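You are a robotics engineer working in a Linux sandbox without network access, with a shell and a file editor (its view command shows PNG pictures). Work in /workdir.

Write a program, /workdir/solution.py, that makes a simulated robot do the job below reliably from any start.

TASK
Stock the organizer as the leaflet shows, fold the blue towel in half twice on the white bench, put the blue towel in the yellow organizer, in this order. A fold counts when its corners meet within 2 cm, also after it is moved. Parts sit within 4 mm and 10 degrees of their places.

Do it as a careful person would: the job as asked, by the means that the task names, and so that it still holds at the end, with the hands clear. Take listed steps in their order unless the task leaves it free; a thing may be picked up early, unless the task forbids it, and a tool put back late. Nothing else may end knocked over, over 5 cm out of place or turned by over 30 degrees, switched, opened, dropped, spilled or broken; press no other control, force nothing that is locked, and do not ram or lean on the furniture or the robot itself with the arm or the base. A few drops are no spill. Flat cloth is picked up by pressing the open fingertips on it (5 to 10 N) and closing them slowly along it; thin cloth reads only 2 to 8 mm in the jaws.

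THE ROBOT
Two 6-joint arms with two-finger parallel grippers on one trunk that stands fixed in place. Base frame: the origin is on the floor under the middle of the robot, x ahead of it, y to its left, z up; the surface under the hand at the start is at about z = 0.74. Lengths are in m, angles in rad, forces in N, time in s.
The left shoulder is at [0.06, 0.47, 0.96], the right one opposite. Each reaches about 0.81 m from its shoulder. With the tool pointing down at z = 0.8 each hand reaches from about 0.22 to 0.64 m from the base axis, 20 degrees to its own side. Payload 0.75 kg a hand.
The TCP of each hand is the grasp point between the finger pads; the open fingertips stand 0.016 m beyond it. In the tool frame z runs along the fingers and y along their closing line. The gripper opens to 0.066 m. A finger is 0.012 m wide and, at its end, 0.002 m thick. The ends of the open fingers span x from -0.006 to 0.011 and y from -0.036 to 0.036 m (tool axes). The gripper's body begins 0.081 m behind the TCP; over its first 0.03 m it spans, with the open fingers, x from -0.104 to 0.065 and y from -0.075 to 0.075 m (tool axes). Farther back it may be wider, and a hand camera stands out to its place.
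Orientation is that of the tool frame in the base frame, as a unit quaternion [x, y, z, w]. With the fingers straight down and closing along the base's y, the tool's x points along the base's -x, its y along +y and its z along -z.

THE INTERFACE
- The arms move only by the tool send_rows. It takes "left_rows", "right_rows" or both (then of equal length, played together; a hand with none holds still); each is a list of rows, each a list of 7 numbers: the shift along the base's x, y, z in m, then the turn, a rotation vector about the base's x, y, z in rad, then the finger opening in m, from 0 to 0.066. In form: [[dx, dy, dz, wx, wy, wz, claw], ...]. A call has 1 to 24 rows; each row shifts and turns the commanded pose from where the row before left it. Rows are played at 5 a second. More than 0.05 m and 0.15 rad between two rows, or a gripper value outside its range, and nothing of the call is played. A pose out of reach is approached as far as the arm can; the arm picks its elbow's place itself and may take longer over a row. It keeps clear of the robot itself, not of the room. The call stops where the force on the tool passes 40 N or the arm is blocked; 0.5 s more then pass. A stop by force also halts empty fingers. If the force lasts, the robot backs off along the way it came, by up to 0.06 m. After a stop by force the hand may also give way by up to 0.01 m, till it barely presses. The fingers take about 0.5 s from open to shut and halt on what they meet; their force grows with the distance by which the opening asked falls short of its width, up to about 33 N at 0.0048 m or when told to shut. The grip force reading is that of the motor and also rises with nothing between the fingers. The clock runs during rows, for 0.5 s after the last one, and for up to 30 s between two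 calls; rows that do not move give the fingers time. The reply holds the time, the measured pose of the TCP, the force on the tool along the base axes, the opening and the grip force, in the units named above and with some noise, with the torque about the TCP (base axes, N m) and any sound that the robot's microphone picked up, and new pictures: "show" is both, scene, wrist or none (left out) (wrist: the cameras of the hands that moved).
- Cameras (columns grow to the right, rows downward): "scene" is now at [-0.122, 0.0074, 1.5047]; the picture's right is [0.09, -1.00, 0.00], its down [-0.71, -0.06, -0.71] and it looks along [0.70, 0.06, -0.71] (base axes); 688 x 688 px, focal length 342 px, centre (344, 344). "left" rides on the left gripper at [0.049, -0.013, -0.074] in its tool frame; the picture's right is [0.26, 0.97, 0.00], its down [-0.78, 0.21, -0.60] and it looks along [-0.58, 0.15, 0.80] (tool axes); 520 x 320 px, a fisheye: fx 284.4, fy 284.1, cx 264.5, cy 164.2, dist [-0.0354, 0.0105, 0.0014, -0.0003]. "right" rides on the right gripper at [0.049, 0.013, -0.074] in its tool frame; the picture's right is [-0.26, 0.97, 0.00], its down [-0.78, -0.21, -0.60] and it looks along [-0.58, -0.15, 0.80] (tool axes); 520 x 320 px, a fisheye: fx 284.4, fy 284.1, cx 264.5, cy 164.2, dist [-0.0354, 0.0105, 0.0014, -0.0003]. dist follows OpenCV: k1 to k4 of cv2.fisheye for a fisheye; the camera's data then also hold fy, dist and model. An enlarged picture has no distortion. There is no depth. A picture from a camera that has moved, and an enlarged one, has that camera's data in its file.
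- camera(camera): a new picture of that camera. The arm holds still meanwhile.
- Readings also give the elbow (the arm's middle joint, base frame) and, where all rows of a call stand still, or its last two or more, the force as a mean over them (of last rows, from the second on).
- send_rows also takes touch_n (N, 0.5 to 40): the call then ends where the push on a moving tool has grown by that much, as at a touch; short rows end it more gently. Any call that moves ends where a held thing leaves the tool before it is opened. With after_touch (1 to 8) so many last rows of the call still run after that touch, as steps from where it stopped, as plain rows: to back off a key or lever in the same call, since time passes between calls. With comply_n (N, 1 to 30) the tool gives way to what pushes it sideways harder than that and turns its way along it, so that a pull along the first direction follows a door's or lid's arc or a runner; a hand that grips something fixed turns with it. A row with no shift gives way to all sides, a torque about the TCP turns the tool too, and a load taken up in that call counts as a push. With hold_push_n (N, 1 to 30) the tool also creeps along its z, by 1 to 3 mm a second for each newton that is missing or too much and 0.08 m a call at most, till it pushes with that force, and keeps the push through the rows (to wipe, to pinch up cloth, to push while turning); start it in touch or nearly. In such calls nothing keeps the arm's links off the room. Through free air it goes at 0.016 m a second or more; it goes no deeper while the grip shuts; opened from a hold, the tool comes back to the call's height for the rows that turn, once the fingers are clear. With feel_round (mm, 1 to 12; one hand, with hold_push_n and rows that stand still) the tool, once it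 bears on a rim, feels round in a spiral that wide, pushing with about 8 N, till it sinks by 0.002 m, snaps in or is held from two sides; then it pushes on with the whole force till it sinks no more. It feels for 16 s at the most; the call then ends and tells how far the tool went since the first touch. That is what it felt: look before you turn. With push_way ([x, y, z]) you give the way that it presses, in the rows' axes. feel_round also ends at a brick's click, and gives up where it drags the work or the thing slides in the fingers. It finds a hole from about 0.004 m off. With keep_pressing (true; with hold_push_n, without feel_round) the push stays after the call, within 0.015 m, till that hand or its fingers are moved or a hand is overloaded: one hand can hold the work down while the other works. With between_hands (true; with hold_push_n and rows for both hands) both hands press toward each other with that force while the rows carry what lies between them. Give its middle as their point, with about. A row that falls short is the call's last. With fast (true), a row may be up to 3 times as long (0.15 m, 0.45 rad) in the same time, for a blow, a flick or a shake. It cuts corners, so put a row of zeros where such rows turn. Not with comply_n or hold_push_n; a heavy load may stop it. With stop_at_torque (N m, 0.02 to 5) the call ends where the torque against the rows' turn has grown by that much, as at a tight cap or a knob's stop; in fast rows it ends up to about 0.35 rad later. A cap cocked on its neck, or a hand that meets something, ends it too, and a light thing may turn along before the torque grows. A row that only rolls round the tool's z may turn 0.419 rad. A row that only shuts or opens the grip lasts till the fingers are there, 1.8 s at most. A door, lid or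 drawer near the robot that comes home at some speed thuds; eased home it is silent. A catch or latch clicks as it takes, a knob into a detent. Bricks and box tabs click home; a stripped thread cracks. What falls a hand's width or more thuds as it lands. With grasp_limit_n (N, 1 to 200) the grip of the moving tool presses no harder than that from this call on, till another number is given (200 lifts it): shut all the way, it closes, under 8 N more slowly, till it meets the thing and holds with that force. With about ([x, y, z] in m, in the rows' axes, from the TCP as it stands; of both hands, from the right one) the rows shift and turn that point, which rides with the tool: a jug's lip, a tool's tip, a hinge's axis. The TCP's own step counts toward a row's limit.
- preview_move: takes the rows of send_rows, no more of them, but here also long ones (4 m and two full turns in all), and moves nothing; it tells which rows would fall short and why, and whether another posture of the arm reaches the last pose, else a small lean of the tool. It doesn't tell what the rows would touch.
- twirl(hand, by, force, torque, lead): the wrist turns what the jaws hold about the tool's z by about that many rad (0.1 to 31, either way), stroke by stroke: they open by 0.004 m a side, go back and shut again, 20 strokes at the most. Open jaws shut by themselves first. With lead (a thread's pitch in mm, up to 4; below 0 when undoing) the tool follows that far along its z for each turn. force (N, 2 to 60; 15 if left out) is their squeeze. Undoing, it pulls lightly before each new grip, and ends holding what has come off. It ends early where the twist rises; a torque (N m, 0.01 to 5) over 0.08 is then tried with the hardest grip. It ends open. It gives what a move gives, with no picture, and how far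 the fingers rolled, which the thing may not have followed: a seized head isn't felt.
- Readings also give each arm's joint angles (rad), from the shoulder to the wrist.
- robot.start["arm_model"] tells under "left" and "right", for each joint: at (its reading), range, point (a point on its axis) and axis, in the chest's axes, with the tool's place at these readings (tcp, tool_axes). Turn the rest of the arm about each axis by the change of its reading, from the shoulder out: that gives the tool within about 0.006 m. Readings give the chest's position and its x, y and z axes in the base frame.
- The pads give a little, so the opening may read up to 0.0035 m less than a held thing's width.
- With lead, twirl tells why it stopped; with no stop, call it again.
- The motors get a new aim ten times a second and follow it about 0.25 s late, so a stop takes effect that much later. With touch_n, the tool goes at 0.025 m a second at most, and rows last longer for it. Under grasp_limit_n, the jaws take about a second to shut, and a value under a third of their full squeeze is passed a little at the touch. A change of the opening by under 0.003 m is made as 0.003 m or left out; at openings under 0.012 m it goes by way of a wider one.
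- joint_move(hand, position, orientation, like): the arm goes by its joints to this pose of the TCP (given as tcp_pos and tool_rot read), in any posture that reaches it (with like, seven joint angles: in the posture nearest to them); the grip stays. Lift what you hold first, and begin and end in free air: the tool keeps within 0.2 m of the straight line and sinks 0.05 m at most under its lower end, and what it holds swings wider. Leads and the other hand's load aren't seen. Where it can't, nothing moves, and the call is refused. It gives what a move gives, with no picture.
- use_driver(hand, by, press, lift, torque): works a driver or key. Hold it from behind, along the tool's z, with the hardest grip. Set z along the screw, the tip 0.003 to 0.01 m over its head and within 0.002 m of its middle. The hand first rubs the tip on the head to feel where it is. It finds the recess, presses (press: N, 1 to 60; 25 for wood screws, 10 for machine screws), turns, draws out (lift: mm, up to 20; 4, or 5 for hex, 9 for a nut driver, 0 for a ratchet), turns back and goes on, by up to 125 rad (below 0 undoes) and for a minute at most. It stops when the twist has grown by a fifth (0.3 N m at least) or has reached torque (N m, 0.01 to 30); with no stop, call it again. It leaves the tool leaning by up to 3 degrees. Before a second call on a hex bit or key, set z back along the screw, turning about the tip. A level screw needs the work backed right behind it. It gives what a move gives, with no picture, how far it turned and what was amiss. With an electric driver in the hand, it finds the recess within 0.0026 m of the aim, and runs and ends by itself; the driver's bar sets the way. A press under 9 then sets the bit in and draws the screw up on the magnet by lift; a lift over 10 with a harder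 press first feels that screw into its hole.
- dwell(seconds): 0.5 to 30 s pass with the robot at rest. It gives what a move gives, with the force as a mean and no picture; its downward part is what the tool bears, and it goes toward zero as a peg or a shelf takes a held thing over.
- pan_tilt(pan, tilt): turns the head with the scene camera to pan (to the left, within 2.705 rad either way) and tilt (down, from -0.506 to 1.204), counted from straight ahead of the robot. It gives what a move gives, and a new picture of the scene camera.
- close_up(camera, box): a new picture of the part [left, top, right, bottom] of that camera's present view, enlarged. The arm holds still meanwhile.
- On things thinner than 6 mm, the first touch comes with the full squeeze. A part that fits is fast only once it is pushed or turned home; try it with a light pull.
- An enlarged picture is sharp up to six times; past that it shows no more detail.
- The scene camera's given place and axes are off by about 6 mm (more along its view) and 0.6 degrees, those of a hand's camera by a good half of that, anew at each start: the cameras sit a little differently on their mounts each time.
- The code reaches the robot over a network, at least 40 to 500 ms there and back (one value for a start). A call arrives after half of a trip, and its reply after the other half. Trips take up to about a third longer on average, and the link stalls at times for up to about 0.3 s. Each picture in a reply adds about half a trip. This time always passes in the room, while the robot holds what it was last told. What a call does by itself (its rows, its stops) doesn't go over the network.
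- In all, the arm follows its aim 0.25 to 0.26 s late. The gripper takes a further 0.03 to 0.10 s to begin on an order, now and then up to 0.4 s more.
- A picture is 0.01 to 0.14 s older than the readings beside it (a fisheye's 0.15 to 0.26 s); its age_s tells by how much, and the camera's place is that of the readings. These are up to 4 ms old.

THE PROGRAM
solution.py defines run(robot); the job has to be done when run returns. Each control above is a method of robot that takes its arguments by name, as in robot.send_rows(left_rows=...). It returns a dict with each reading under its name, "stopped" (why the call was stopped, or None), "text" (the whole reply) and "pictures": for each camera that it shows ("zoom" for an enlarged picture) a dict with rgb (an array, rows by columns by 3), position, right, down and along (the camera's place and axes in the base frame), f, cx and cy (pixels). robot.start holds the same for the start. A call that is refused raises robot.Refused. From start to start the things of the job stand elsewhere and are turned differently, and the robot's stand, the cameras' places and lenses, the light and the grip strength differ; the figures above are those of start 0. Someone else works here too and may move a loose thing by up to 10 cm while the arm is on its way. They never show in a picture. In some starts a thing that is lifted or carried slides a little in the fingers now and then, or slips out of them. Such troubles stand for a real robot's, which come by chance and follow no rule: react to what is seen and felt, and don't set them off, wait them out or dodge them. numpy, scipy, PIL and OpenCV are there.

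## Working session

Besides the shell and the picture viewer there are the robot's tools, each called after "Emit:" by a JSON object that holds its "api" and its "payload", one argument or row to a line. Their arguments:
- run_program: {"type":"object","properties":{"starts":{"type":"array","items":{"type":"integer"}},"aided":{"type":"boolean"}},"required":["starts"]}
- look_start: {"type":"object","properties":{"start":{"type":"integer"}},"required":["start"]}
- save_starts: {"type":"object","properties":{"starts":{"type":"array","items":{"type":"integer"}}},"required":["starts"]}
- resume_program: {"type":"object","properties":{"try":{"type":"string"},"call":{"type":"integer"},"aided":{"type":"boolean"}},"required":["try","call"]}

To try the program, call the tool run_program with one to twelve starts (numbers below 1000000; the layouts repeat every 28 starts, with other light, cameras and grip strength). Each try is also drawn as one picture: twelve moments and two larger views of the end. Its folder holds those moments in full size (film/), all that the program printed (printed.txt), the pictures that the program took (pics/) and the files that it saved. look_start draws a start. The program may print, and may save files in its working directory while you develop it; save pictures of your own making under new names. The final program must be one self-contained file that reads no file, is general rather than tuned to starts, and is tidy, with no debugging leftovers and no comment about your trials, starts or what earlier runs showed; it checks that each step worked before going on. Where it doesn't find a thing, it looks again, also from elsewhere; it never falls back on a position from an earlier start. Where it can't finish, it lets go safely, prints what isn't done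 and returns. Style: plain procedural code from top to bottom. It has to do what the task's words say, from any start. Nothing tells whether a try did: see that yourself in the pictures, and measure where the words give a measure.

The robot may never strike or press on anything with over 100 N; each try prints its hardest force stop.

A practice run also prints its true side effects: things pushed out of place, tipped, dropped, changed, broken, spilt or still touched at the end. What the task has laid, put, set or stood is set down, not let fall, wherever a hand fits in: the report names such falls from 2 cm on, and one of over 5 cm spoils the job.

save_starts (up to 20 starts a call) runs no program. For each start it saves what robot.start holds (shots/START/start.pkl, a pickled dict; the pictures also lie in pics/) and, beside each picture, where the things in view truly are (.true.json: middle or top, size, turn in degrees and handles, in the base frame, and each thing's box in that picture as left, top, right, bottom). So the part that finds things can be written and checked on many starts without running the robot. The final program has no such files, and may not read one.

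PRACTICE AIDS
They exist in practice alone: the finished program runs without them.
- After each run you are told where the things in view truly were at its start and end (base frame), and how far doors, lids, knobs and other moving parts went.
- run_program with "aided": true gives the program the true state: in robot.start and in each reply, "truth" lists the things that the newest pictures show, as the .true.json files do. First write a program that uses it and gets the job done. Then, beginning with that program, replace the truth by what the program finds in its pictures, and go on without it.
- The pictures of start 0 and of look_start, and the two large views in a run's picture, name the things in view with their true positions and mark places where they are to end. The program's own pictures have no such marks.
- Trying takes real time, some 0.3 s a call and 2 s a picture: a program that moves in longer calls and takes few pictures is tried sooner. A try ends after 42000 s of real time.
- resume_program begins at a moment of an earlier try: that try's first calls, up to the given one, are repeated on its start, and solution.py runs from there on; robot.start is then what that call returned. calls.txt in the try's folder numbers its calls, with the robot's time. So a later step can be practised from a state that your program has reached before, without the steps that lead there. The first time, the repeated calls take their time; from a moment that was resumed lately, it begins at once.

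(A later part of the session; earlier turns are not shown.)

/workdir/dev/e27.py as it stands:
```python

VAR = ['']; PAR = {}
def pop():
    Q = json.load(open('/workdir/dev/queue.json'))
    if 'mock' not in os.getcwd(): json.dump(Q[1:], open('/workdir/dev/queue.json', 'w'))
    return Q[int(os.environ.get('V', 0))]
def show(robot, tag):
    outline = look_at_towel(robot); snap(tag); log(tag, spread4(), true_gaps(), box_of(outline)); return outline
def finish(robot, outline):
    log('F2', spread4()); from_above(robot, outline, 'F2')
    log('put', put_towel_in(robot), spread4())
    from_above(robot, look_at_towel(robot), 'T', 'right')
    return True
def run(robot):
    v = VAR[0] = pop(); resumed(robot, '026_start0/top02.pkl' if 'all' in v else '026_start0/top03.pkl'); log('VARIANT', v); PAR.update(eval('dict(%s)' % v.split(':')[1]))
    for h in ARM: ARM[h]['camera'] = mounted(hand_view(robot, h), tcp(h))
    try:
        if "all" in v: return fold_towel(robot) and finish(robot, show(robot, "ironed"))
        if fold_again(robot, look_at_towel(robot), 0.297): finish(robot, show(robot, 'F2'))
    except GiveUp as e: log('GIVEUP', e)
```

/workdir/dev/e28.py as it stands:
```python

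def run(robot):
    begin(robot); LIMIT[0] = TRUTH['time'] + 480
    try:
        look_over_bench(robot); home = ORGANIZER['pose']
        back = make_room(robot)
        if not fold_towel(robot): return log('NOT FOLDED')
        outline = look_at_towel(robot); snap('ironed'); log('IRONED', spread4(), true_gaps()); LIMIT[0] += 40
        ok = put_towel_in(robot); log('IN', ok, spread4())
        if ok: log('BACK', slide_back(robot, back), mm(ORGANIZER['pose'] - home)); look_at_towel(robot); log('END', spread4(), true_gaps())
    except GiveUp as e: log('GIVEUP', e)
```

```bash
cd /workdir; wc -l dev/p*.py dev/x_*.py dev/e27.py dev/e28.py dev/t25.py; cat dev/b.sh; cat dev/p5_towel.py
```

```text
   482 dev/p1_core.py
   372 dev/p2_see.py
   497 dev/p3_stock.py
   133 dev/p4_slide.py
   562 dev/p5_towel.py
   317 dev/p6_fold.py
     8 dev/pm.py
    65 dev/x_dev.py
    28 dev/x_resume.py
    31 dev/x_towel.py
    20 dev/e27.py
    11 dev/e28.py
    37 dev/t25.py
  2563 total
#!/bin/bash
# b.sh expfile... : build solution.py from the parts + dev helpers + experiment
cd /workdir; cat dev/p[0-8]_*.py dev/x_*.py > solution.py; for f in "$@"; do cat dev/$f >> solution.py; done


# ---------------------------------------------------------------- seeing the towel

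CLOTH = BENCH + 0.002
SIDES = np.array([0.297, 0.333])
TOWEL = {'middle': np.array([0.5, 0.3]), 'missed': []}


def is_blue(rgb):
    colour = cv2.GaussianBlur(rgb.astype(np.float32), (0, 0), 0.7)
    return (colour[..., 2] > 1.25 * colour[..., 0] + 4) & (colour[..., 2] > 1.05 * colour[..., 1])


def area_of(outline):
    return cross(outline, np.roll(outline, -1, 0)).sum() / 2


def centre_of(outline):
    ahead = np.roll(outline, -1, 0)
    return cross(outline, ahead) @ (outline + ahead) / (6 * area_of(outline))


def towel_outline(camera):
    """The outline of the towel on the bench, counterclockwise in steps of 2 mm."""
    grid = level_grid((0.55, 0.2), 0.68, 0.001, CLOTH)[260:-300]
    blue = is_blue(sample(camera, grid)) & (grid[..., :2] @ TOP['inward'][1] > TOP['edges'][1])
    blue = cv2.morphologyEx(blue.astype(np.uint8), cv2.MORPH_CLOSE, np.ones((3, 3)))
    contours = cv2.findContours(blue, cv2.RETR_EXTERNAL, cv2.CHAIN_APPROX_NONE)[0]
    contour = max(contours, key=cv2.contourArea, default=None)
    if contour is None or cv2.contourArea(contour) < 4000:
        return None
    points = grid[contour[:, 0, 1], contour[:, 0, 0], :2]
    points = (np.roll(points, 1, 0) + points + np.roll(points, -1, 0)) / 3
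    if area_of(points) < 0:
        points = points[::-1]
    along = np.r_[0, np.cumsum(norm(np.diff(points, axis=0)))]
    return np.column_stack([np.interp(np.arange(0, along[-1], 0.002), along, points[:, k]) for k in (0, 1)])


def outline_corners(outline):
    """The points of the outline that can be taken between the fingers, with how much each is like a true corner."""
    ahead, behind = np.roll(outline, -14, 0) - outline, np.roll(outline, 14, 0) - outline
    angles = np.arctan2(cross(ahead, behind), (ahead * behind).sum(1)) % (2 * np.pi)
    found = []
    for index in np.argsort(angles):
        if angles[index] > 2.45:
            break
        if any(norm(outline[index] - other['point']) < 0.04 for other in found):
            continue
        straight = []
        for way in (1, -1):
            side = outline[(index + way * np.arange(2, 160)) % len(outline)]
            lengths = [n for n in range(8, 158, 6) if np.abs(cross(side[:n] - side[0], unit(side[n] - side[0]))).max() < 0.004]
            straight.append(0.002 * max(lengths, default=4))
        square = np.exp(-((angles[index] - np.pi / 2) / 0.6) ** 2)
        found.append({'point': outline[index], 'inward': unit(unit(ahead[index]) + unit(behind[index])),
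                      'angle': angles[index], 'straight': straight,
                      'quality': square * (0.4 + 0.3 * sum(min(length / 0.15, 1) for length in straight))})
    return found


def near_corners(outline):
    """The right and the left corner on the side of the robot, with their middle lines squared to the edge between them."""
    corners = outline_corners(outline)
    pair = {hand: dict(min(corners, key=lambda corner: corner['point'] @ [1, -SIDE[hand]])) for hand in ARM}
    edge = bearing(pair['left']['point'] - pair['right']['point'])
    for hand, corner in pair.items():
        corner['inward'] = heading(edge - np.pi / 2 - SIDE[hand] * np.pi / 4)
    return pair


def edge_length(pair):
    return norm(pair['left']['point'] - pair['right']['point'])


def frame_of(pair):
    """The ways along the edge between two corners, from right to left, and away from the robot."""
    along = unit(pair['left']['point'] - pair['right']['point'])
    return along, np.array([along[1], -along[0]])


def box_of(outline):
    """The smallest box round an outline: its middle, its long and short side and the long one's heading."""
    middle, (a, b), angle = cv2.minAreaRect(outline.astype(np.float32))
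    return np.array(middle), max(a, b), min(a, b), np.radians(angle) + np.pi / 2 * (b > a)


def look_at_towel(robot):
    """The towel's outline in the scene camera's view."""
    stand_aside(robot)
    middle = at(TOWEL['middle'], CLOTH)
    for half in (0.25, 0.36, 0.6, 0.3):
        camera = scene_zoom(robot, middle, half)
        outline = towel_outline(camera)
        if outline is not None:
            middle = at(centre_of(outline), CLOTH)
            pixels = project(camera, np.column_stack([outline, np.full(len(outline), CLOTH)]))
            if pixels.min() > 4 and (pixels.max(0) < np.subtract(camera['rgb'].shape[1::-1], 5)).all():
                TOWEL['middle'] = middle[:2]
                TOWEL['camera'] = camera  #dev
                learn_offset(outline)  #dev
                return outline
    raise GiveUp('the towel is not to be seen')


def corner_in(camera, corner):
    """Where a camera shows this corner, or None."""
    grid = level_grid(corner['point'], 0.032, 0.0005, CLOTH)
    blue = cv2.morphologyEx(is_blue(sample(camera, grid)).astype(np.uint8), cv2.MORPH_OPEN, np.ones((3, 3)))
    shifts = grid[blue > 0, :2] - corner['point']
    if len(shifts) < 200:
        return None
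    depth = shifts @ corner['inward'] + 0.3 * np.abs(cross(shifts, corner['inward']))
    shift = shifts[depth < depth.min() + 0.001].mean(0)
    return corner['point'] + shift if norm(shift) < 0.025 else None


# ---------------------------------------------------------------- handling cloth

BODY_CORNERS = np.array([np.add(middle, np.multiply(half, (x, y, 1))) for middle, half in BODY for x in (-1, 1) for y in (-1, 1)])


def reaching(hand, point, yaw, lean=0, pitch=0, toward=None, most=1.2, tip=None):
    """The pose with the fingertips at a point that leans so much, or more or less toward a heading as the reach asks for. Or None."""
    toward = bearing(point - SHOULDER[hand]) if toward is None else toward
    more = np.arange(-max(lean, 0), most, 0.02)
    axes = rot_z(toward) @ rot_y(-more) @ rot_z(-toward) @ rot_y(pitch) @ tool(yaw, lean)
    positions = point - np.einsum('nij,nj->ni', axes, low_tip(axes) if tip is None else tip + 0 * axes[:, 0])
    fine = reaches(hand, positions, axes) & reaches(hand, positions - 0.008 * UP, axes)
    fine &= positions[:, 2] + (axes[:, 2] @ BODY_CORNERS.T).min(1) > BENCH + 0.006
    best = np.argmin(np.abs(more) + 25 * strain(hand, positions, axes) + 10 * ~fine)
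    return (positions[best], axes[best]) if fine.any() else None


def level_tips(hand, point, yaw, lean=0, most=0.8):
    """As reaching, with both fingertips at the same height."""
    outward = heading(yaw) @ (point - SHOULDER[hand])[:2] > 0
    return reaching(hand, point, yaw, lean, 0, yaw if outward else yaw + np.pi, most - lean if outward else min(most, 0.5))


def effort(hand, pose):
    return np.arccos(min(-pose[1][2, 2], 1)) + 15 * strain(hand, *pose)


def rolled(pose, yaw, angle):
    """The pose turned about its fingertips so that the finger to the left of the heading yaw stands higher."""
    axes = rot(angle * at(heading(yaw), 0)) @ pose[1]
    return pose[0] + (pose[1] - axes) @ low_tip(axes), axes


def tips(hand):
    return point_of(hand, ARM[hand]['tip'])


def holds_cloth(hand):
    return 'tip' in ARM[hand] and ARM[hand]['width'] > 0.0008


def follow_on(robot, paths, **options):
    """Follows the paths to their ends, also where the joints' friction is read as a force and stops the call."""
    count, done = max(map(len, paths.values())), 0
    paths = {hand: [tcp(hand)] + path + path[-1:] * (count - len(path)) for hand, path in paths.items()}
    for _ in range(3):
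        reply = follow(robot, {hand: path[done + 1:] for hand, path in paths.items()}, **options)
        if not reply['stopped']:
            break
        done = min(np.argmin(sum(norm([pose[0] for pose in path] - tcp(hand)[0]) for hand, path in paths.items())), count - 1)
    return reply


def hover(robot, grips, show='wrist'):
    """Brings each hand's open fingertips over the pose of its grip. Returns the hands' cameras."""
    paths = {}
    for hand, grip in grips.items():
        (position, axes), path = grip['pose'], [tcp(hand)]
        if norm((path[0][0] - position)[:2]) > 0.05:
            path += line(hand, path[-1], (at(position, 0.89) - 0.03 * axes[:, 2] * [1, 1, 0], axes), 0.048)
        paths[hand] = path[1:] + line(hand, path[-1], (position + 0.035 * UP, axes), 0.048)
        ARM[hand]['grip'] = grip['opening']
    if not show:
        return follow_on(robot, paths)
    pictures = follow_on(robot, paths, show=show)['pictures']
    return {hand: hand_camera(pictures[hand], hand, ARM[hand]['read'], ARM[hand]['error']) if hand in pictures
            else hand_view(robot, hand) for hand in grips}


def press_down(robot, grips):
    """Sets the fingertips down from just over their poses, making up for where the joints' friction leaves them."""
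    poses = {hand: grip['pose'] for hand, grip in grips.items()}
    follow(robot, {hand: line(hand, tcp(hand), (position + 0.01 * UP, axes), 0.02) for hand, (position, axes) in poses.items()})
    follow(robot, {hand: line(hand, tcp(hand), (position - at(0.5 * (tcp(hand)[0] - position), 0.007), axes), 0.007)
                   for hand, (position, axes) in poses.items()})
    for hand, grip in grips.items():
        ARM[hand].update(tip=low_tip(grip['pose'][1]), yaw=grip['yaw'], lean=grip.get('lean', 0), pitch=0)
    log('    down', *[(mm(tcp(hand)[0] - p), mm(turn_between(a, tcp(hand)[1]))) for hand, (p, a) in poses.items()])


def rub(robot, goals, push, step=0.007):
    """Moves each hand's fingers slowly to an opening while their tips press and drift by a shift."""
    start = {hand: ARM[hand]['grip'] for hand in goals}
    shares = np.linspace(0, 1, int(max(abs(opening - start[hand]) for hand, (opening, _) in goals.items()) / step) + 2)
    for _ in range(2):
        shares = np.r_[shares[0], shares[0], shares, 1]
        reply = send(robot, {hand: [(share * at(drift, 0), DOWN) for share in shares] for hand, (_, drift) in goals.items()},
                     {hand: start[hand] + (opening - start[hand]) * shares[1:] for hand, (opening, _) in goals.items()},
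                     hold_push_n=push, push_way=[0, 0, -1])
        if not reply['stopped']:
            break
        done = min((ARM[hand]['width'] - start[hand]) / (opening - start[hand]) for hand, (opening, _) in goals.items())
        shares = np.unique(np.r_[shares[shares > done], 1])
    for hand, (opening, _) in goals.items():
        ARM[hand]['slack'][1], ARM[hand]['grip'] = 1, opening


def raise_tips(robot, hands, height):
    follow_on(robot, {hand: line(hand, tcp(hand), (tcp(hand)[0] + (BENCH + height - tips(hand)[2]) * UP, tcp(hand)[1]), 0.012)
                      for hand in hands})


def leave_cloth(robot, hands):
    raise_tips(robot, hands, max(tips(hand)[2] for hand in hands) - BENCH + 0.045)
    for hand in hands:
        del ARM[hand]['tip']


def let_go(robot, hands, opening=0.03):
    send(robot, {hand: [ARM[hand]['read']] * 3 for hand in hands}, {hand: [0.012, opening] for hand in hands})
    leave_cloth(robot, hands)


def close_on_cloth(robot, grips, push=7, step=0.007):
    """Presses the open fingertips down and closes them slowly. Tells whether all of them hold cloth, and else lets go."""
    press_down(robot, grips)
    rub(robot, {hand: (0, grip['drift']) for hand, grip in grips.items()}, push, step)
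    raise_tips(robot, grips, 0.014)
    log('    closed', *[(hand, ARM[hand]['width'], nearest_true(tips(hand))) for hand in grips])
    if all(map(holds_cloth, grips)):
        return True
    let_go(robot, list(grips))
    return False


def grip_yaw(hand, corner, turn, across=False):
    """The yaw for taking a corner that is then turned by so much, closing along its middle line or across it. Or None."""
    point, options = at(corner['point'] + (0.024 if across else 0.008) * corner['inward'], CLOTH), []
    outward = bearing(point - SHOULDER[hand])
    for skew in (0, 0.25, -0.25) + (0.5, -0.5) * across:
        for half in (0, np.pi):
            yaw = outward + wrap(bearing(corner['inward']) + np.pi / 2 * (not across) + skew + half - outward)
            pose = level_tips(hand, point, yaw, most=0.8 if across else 0.5)
            twist = max(abs(yaw - outward), abs(yaw + turn - outward))
            if pose is not None and twist < 2.6:
                options.append((effort(hand, pose) + abs(skew) + 0.1 * twist, yaw))
    return min(options, default=(0, None))[1]


def can_take(hand, corner, turn):
    return (room_at(corner['point']) > 0.01 and organizer_gap(corner['point']) > 0.035
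            and any(grip_yaw(hand, corner, turn, across) is not None for across in (False, True)))


def nip(robot, hand, corner, turn):
    """Takes a corner by its tip, with one finger on the cloth and the other pressed on the bench just outside it."""
    corner, yaw = dict(corner), grip_yaw(hand, corner, turn)
    if yaw is None:
        return False
    side = np.sign(heading(yaw + np.pi / 2) @ corner['inward'])
    for bite in (0.026, 0.03):
        middle = bite * corner['inward'] - (bite + 0.01) / 2 * side * heading(yaw + np.pi / 2)
        pose = level_tips(hand, at(corner['point'] + middle, CLOTH), yaw, most=0.56)
        grip = {'pose': pose, 'yaw': yaw, 'opening': bite + 0.01, 'drift': (0, 0)}
        seen = None if pose is None else corner_in(hover(robot, {hand: grip})[hand], corner)
        if seen is None:
            log('   nip: not seen', hand, pose is None)
            break
        log('   nip', hand, 'seen', mm(seen - corner['point']), 'effort %.2f' % effort(hand, pose), nearest_true(at(seen, CLOTH)))
        grip['pose'] = rolled((pose[0] + at(seen - corner['point'], 0), pose[1]), yaw, 0.05 * side)
        ARM[hand]['inner'] = side
        if close_on_cloth(robot, {hand: grip}, step=0.013):
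            return True
        corner['point'] = seen
    return False


def pinch(robot, hand, corner, turn, inset=0.026):
    """Takes a corner with a finger on either side of it."""
    yaw = grip_yaw(hand, corner, turn, across=True)
    pose = None if yaw is None else level_tips(hand, at(corner['point'] + inset * corner['inward'], CLOTH), yaw)
    if pose is None:
        return False
    log('   pinch', hand, 'effort %.2f' % effort(hand, pose), nearest_true(at(corner['point'], CLOTH)))
    grips, ARM[hand]['inner'] = {hand: {'pose': pose, 'yaw': yaw, 'opening': OPEN, 'drift': (0, 0)}}, 0
    return corner_in(hover(robot, grips)[hand], corner) is not None and close_on_cloth(robot, grips, step=0.013)


def take_corner(robot, hand, corner, turn):
    if nip(robot, hand, corner, turn) or pinch(robot, hand, corner, turn) or pinch(robot, hand, corner, turn, 0.036):
        return True
    TOWEL['missed'].append(corner['point'])
    return False


def lead_cloth(robot, ways, step=0.03):
    """Leads the held cloth through each hand's points (x, y, z, yaw and maybe lean and pitch). Tells whether all of them still hold it."""
    starts = {hand: [*tips(hand), ARM[hand]['yaw'], ARM[hand]['lean'], ARM[hand]['pitch']] for hand in ways}
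    ways = {hand: np.array([starts[hand]] + [[*point, *starts[hand][len(point):]] for point in way]) for hand, way in ways.items()}
    lengths = np.max([norm(np.diff(way, axis=0) * [1, 1, 1, 0.2, 0.2, 0.2]) for way in ways.values()], axis=0)
    along = np.r_[0, np.cumsum(lengths + 1e-6)]
    shares, paths = np.linspace(0, along[-1], int(along[-1] / step) + 2)[1:], {}
    for hand, way in ways.items():
        paths[hand] = [tcp(hand)]
        for point in np.column_stack([np.interp(shares, along, column) for column in way.T]):
            pose = reaching(hand, point[:3], *point[3:], tip=ARM[hand]['tip'])
            if pose is None: log('    OUT OF REACH', hand, point)  #dev
            paths[hand].append(pose or paths[hand][-1])
        ARM[hand]['yaw'], ARM[hand]['lean'], ARM[hand]['pitch'] = way[-1, 3:]
    follow_on(robot, {hand: path[1:] for hand, path in paths.items()})
    return all(map(holds_cloth, ways))


def smooth_out(robot, hands):
    """Sets the held corners down where they are and lets go, stroking those that are held by their tips outward."""
    for _ in range(2):
        if max(abs(tips(hand)[2] - CLOTH - 0.004) for hand in hands) > 0.003:
            lead_cloth(robot, {hand: [[*tips(hand)[:2], CLOTH + 0.004, ARM[hand]['yaw']]] for hand in hands}, 0.012)
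    send(robot, {hand: [ARM[hand]['read']] * 2 for hand in hands}, {hand: [0.009] for hand in hands})
    ends = {hand: tips(hand)[:2] - 0.017 * ARM[hand]['inner'] * heading(ARM[hand]['yaw'] + np.pi / 2) for hand in hands}
    lead_cloth(robot, {hand: [[*end, CLOTH + z, ARM[hand]['yaw']] for z in (0.003, -0.003)] for hand, end in ends.items()}, 0.007)
    let_go(robot, hands, 0.016)


def shove(robot, point, end, turn, level=CLOTH):
    """Presses the open fingertips on the towel and slides and turns it with them. Tells whether a hand reaches."""
    shares = np.linspace(0, 1, int(max(norm(end - point) / 0.02, abs(turn) / 0.1)) + 2)

    def path(hand, yaw, shares):
        return [level_tips(hand, at(point + share * (end - point), level), yaw + share * turn) for share in shares]

    options = []
    for hand in ARM:
        for yaw in bearing((point + end) / 2 - SHOULDER[hand][:2]) - turn / 2 + np.linspace(-1.2, 1.2, 9):
            poses = path(hand, yaw, np.linspace(0, 1, 7))
            if all(pose is not None for pose in poses):
                options.append((max(effort(hand, pose) for pose in poses), hand, yaw))
    if not options:
        return False
    _, hand, yaw = min(options)
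    poses = [pose for pose in path(hand, yaw, shares) if pose is not None]
    grips = {hand: {'pose': (poses[0][0] + 0.002 * UP, poses[0][1]), 'yaw': yaw, 'opening': OPEN}}
    hover(robot, grips)
    press_down(robot, grips)
    lower = min(tips(hand)[2] - level - 0.002, 0.01) * UP
    follow(robot, {hand: [(position + lower, axes) for position, axes in poses[:1] + poses]}, hold_push_n=14, push_way=[0, 0, -1])
    log('   shoved', hand, mm(tcp(hand)[0] - poses[-1][0]), mm(turn_between(poses[-1][1], tcp(hand)[1])), ARM[hand]['force'])
    leave_cloth(robot, [hand])
    TOWEL['middle'] = end
    return True


# ---------------------------------------------------------------- pulling the towel open

def room_at(points):
    """How far points are inside the free part of the bench."""
    return np.min([bench_margin(points), organizer_gap(points), leaflet_gap(points)], axis=0)


def within_reach(hand, points):
    return (0.2 < norm(points - SHOULDER[hand][:2])) & (norm(points - SHOULDER[hand][:2]) < 0.655)


def worth_trying(outline):
    """The outline's corners, those counting less where a grip has failed."""
    return [dict(corner, quality=corner['quality'] * 0.2 ** sum(norm(corner['point'] - point) < 0.03 for point in TOWEL['missed']))
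            for corner in outline_corners(outline)]


def trail(body, way, lengths):
    """A flat thing is dragged by a point, its middle lying at body from there. Returns its turn and its travel."""
    arm = 1.2 * norm(body)
    before = wrap(bearing(-body) - way)
    after = 2 * np.arctan(np.tan(before / 2) * np.exp(-lengths / arm))
    return after - before, lengths + arm * np.log(np.cos(before / 2) ** 2 / np.cos(after / 2) ** 2)


def possible_drags(hand, hull, centre, corner):
    """For each drag by this corner that the room allows: its end, the towel's turn and the towel's travel."""
    point, lengths, drags = corner['point'], np.arange(0.04, 0.5, 0.025), []
    least = min(room_at(hull).min() - 0.02, 0.0)
    for way in bearing(point - centre) + np.radians(np.arange(-90, 91, 10)):
        turns, travels = trail(centre - point, way, lengths)
        ends = point + lengths[:, None] * heading(way)
        hulls = ends[:, None] + (hull - point) @ np.swapaxes(rot_z(turns), 1, 2)[:, :2, :2]
        fine = (room_at(hulls).min(1) > least) & (room_at(ends) > 0.035) & within_reach(hand, ends) & (organizer_gap(ends) > 0.055)
        for k in range(np.argmin(np.r_[fine, False])):
            drags.append({'hand': hand, 'corner': corner, 'end': ends[k], 'turn': turns[k], 'travel': travels[k],
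                          'way': way, 'hull': hulls[k], 'body': centre - point})
    return drags


def carried(drag, points):
    return drag['end'] + (points - drag['corner']['point']) @ rot_z(drag['turn'])[:2, :2].T


def plan_drag(outline, history):
    """The drag that pulls out the most cloth or brings a corner to the right hand, also counting the next one. Or None."""
    hull = cv2.approxPolyDP(cv2.convexHull(outline.astype(np.float32)), 0.006, True)[:, 0].astype(float)
    centre, corners = centre_of(outline), worth_trying(outline)
    for corner in corners:
        out = unit(corner['point'] - centre)
        corner['short'] = max(norm(SIDES) - np.ptp(hull @ out), 0)
        corner['fresh'] = 1 / (1 + 3 * sum(weight * max(out @ way, 0) ** 4 for way, weight in history))

    def gain(drag):
        corner, right = drag['corner'], SHOULDER['right'][:2]
        spread = min(drag['travel'], 1.6 * corner['short'] + 0.02, 0.28)
        handed = ramp(norm(drag['end'] - right), 0.68, 0.6) - ramp(norm(corner['point'] - right), 0.68, 0.6)
        return corner['quality'] * corner['fresh'] * (spread + 0.25 * max(handed, 0)) * (1 - 0.25 * abs(drag['turn']))

    best = (0, None)
    for corner in corners:
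        hand = next((hand for hand in ARM if can_take(hand, corner, 0)), None)
        drags = sorted(possible_drags(hand, hull, centre, corner) if hand else [], key=lambda drag: -gain(drag))
        for drag in drags[:6] + drags[6::12]:
            later = [0]
            for other in corners:
                moved = dict(other, point=carried(drag, other['point']))
                if other is not corner and other['quality'] > 0.25 and within_reach('left', moved['point']) and room_at(moved['point']) > 0.01:
                    later += map(gain, possible_drags('left', drag['hull'], carried(drag, centre), moved))
            score = gain(drag) + 0.3 * max(later) + 0.1 * min(room_at(drag['hull']).min(), 0)
            if score > best[0]:
                best = (score, drag)
    return best[1]


def drag_towel(robot, drag):
    hand, corner = drag['hand'], drag['corner']
    if not take_corner(robot, hand, corner, drag['turn']):
        return False
    start, way = tips(hand)[:2], []
    length = norm(drag['end'] - start)
    for gone in np.linspace(0, length, 8)[1:]:
        way.append([*(start + gone * unit(drag['end'] - start)), CLOTH + min(0.014, 0.004 + 0.2 * (length - gone)),
                    ARM[hand]['yaw'] + trail(drag['body'], drag['way'], gone)[0]])
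    lead_cloth(robot, {hand: way})
    smooth_out(robot, [hand])
    TOWEL['middle'] = carried(drag, corner['point'] + drag['body'])
    return True


def fold_corner():
    """Where the towel's near right corner is to lie for folding."""
    x = max(TOP['edges'][0] + 0.04, 0.3)
    return np.array([x, max(organizer_corners()[:, 1].max() + 0.04, np.interp(x, [0.3, 0.4], [0.01, -0.04]))])


def hang_out(robot, hand):
    """Lifts the towel by the one hand that holds it till it hangs free, and draws it out on the bench."""
    (x, y), start, yaw = fold_corner(), tips(hand)[:2], wrap(ARM[hand]['yaw'])
    first, last = ((x + 0.1, y + 0.05), (x + 0.12, y + 0.42)) if hand == 'left' else ((x + 0.04, y + 0.17), (x + 0.16, y + 0.06))
    first, last, ARM[hand]['yaw'] = np.array(first), np.array(last), yaw
    end = -0.5 * SIDE[hand] + np.clip(yaw + 0.5 * SIDE[hand], -1.2, 1.2)
    ARM[hand]['lean'] = 0
    lead_cloth(robot, {hand: [[*start, max(tips(hand)[2], BENCH + 0.12), yaw], [*first, BENCH + 0.45, end]]}, 0.04)
    robot.dwell(seconds=1)
    lead_cloth(robot, {hand: [[*(first + share * (last - first)), BENCH + z, end]
                              for share, z in ((0.12, 0.39), (0.45, 0.24), (0.85, 0.08), (1, 0.02))]})
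    smooth_out(robot, [hand])
    TOWEL['middle'] = (first + last) / 2


def shake_out(robot, outline):
    """Hangs a tangled towel from one point, which leaves a true corner lying free at its other end."""
    corners = sorted(worth_trying(outline), key=lambda corner: -corner['quality'])
    corner = next((corner for corner in corners if corner['quality'] > 0.2 and can_take('left', corner, 0)), None)
    if corner is not None and take_corner(robot, 'left', corner, 0):
        return hang_out(robot, 'left')
    inside = outline[::10] + 0.03 * unit(centre_of(outline) - outline[::10])
    for hand in ARM:
        for point in inside[np.argsort(-room_at(inside))]:
            yaw = bearing(point - SHOULDER[hand][:2])
            pose = level_tips(hand, at(point, CLOTH + 0.003), yaw)
            if pose is not None and room_at(point) > 0.02 and all(norm(point - missed) > 0.03 for missed in TOWEL['missed']):
                grips, ARM[hand]['inner'] = {hand: {'pose': pose, 'yaw': yaw, 'opening': OPEN, 'drift': (0, 0)}}, 0
                hover(robot, grips)
                TOWEL['missed'].append(point)
                return close_on_cloth(robot, grips, step=0.013) and hang_out(robot, hand)
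    raise GiveUp('the towel lies out of reach')


def turn_for(pair):
    return wrap(np.pi / 2 - bearing(pair['left']['point'] - pair['right']['point']))


def best_pair(outline):
    """The two corners, one for each hand, that most likely are the ends of one edge. Returns that likelihood too."""
    corners, best = worth_trying(outline), (0, None)
    for pair in ({'right': right, 'left': left} for right in corners for left in corners if left is not right):
        edge, turn = bearing(pair['left']['point'] - pair['right']['point']), turn_for(pair)
        angles = np.array([wrap(edge - bearing(pair['right']['inward'])), wrap(bearing(pair['left']['inward']) - edge - np.pi)])
        square = np.exp(-np.sum(((angles * np.sign(angles.sum()) - np.pi / 4) / 0.55) ** 2))
        score = (np.sqrt(pair['left']['quality'] * pair['right']['quality']) * (0.25 + 0.75 * square) * (1 - 0.1 * abs(turn))
                 * ramp(edge_length(pair), 0.18, 0.27) * ramp(edge_length(pair), 0.36, 0.34))
        if score > best[0] and abs(turn) < 1.9 and all(can_take(hand, pair[hand], turn) for hand in ARM):
            best = (score, pair)
    return best


def lead_edge(robot, stations, width, y, step=0.03):
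    """Carries the edge held by both hands through stations (x, z over the bench), square to the robot, so wide and about y."""
    edge = tips('left') - tips('right')
    start = np.r_[(tips('left') + tips('right')) / 2, norm(edge), wrap(bearing(edge) - np.pi / 2)]
    goals = np.array([[x, y, BENCH + z, width, 0] for x, z in stations])
    states = np.vstack([np.linspace(start, goals[0], 7)[1:], goals[1:]])
    return lead_cloth(robot, {hand: [[*(state[:2] + SIDE[hand] * state[3] / 2 * heading(state[4] + np.pi / 2)), state[2],
                                      ARM[hand]['yaw'] + state[4] - start[4]] for state in states] for hand in ARM}, step)


def hang_and_lay(robot, width, length, y):
    """Lifts the held edge till the towel hangs free, so long, and lays its lower half down so that its end trails.
    Returns the corners that lie, or None."""
    x = fold_corner()[0] - 0.05
    lead_cloth(robot, {hand: [[*tips(hand)[:2], BENCH + 0.08, ARM[hand]['yaw']]] for hand in ARM})
    if not all(map(holds_cloth, ARM)) or not lead_edge(robot, [(x + 0.04, length + 0.04)], width, y, 0.04):
        return None
    robot.dwell(seconds=1)
    peek(robot, 'hang', at_=np.array([x + 0.05, y, 0.88]), half=0.24)
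    if not lead_edge(robot, [(x, length + 0.014), (x + 0.105, length - 0.046), (x + 0.185, min(length - 0.125, 0.14))], width, y):
        return None
    TOWEL['middle'] = np.array([x + 0.17, y])
    camera = scene_zoom(robot, np.array([x + 0.11, y, CLOTH]), 0.24)
    outline = towel_outline(camera)
    if outline is not None: dump(camera, 'half'); log('   lying', mm(x), *[(mm(c['point']), '%.0f' % np.degrees(c['angle']), mm(c['straight']), nearest_true(at(c['point'], CLOTH))) for c in near_corners(outline).values()], true_gaps())  #dev
    return None if outline is None else near_corners(outline)


def lay_rest(robot, lying):
    """Lays what still hangs down behind the part that lies, and lets go."""
    for hand in ARM:
        if 'tip' in ARM[hand] and not holds_cloth(hand):
            let_go(robot, [hand])
    hands = [hand for hand in ARM if 'tip' in ARM[hand]]
    if len(hands) == 1:
        stand_aside(robot)
        hang_out(robot, hands[0])
    elif hands:
        x = min((fold_corner()[0] if lying is None else lying['right']['point'][0]) + 0.19, 0.6)
        lead_cloth(robot, {hand: [[x + more, tips(hand)[1], BENCH + z, ARM[hand]['yaw']] for more, z in ((-0.03, 0.08), (0, 0.02))]
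                           for hand in hands})
        let_go(robot, hands)


def spread_towel(robot, pair):
    """Hangs the towel from two corners and lays it down, so that its other two lie flat in front of the robot."""
    if not take_corner(robot, 'right', pair['right'], turn_for(pair)):
        return False
    if not take_corner(robot, 'left', pair['left'], turn_for(pair)):
        smooth_out(robot, ['right'])
        return False
    width = np.clip(norm(tips('left') - tips('right')) - 0.004, 0.24, 0.3)
    lay_rest(robot, hang_and_lay(robot, width, 0.3 if width > 0.285 else 0.315, fold_corner()[1] + 0.02 + width / 2))
    return True
```

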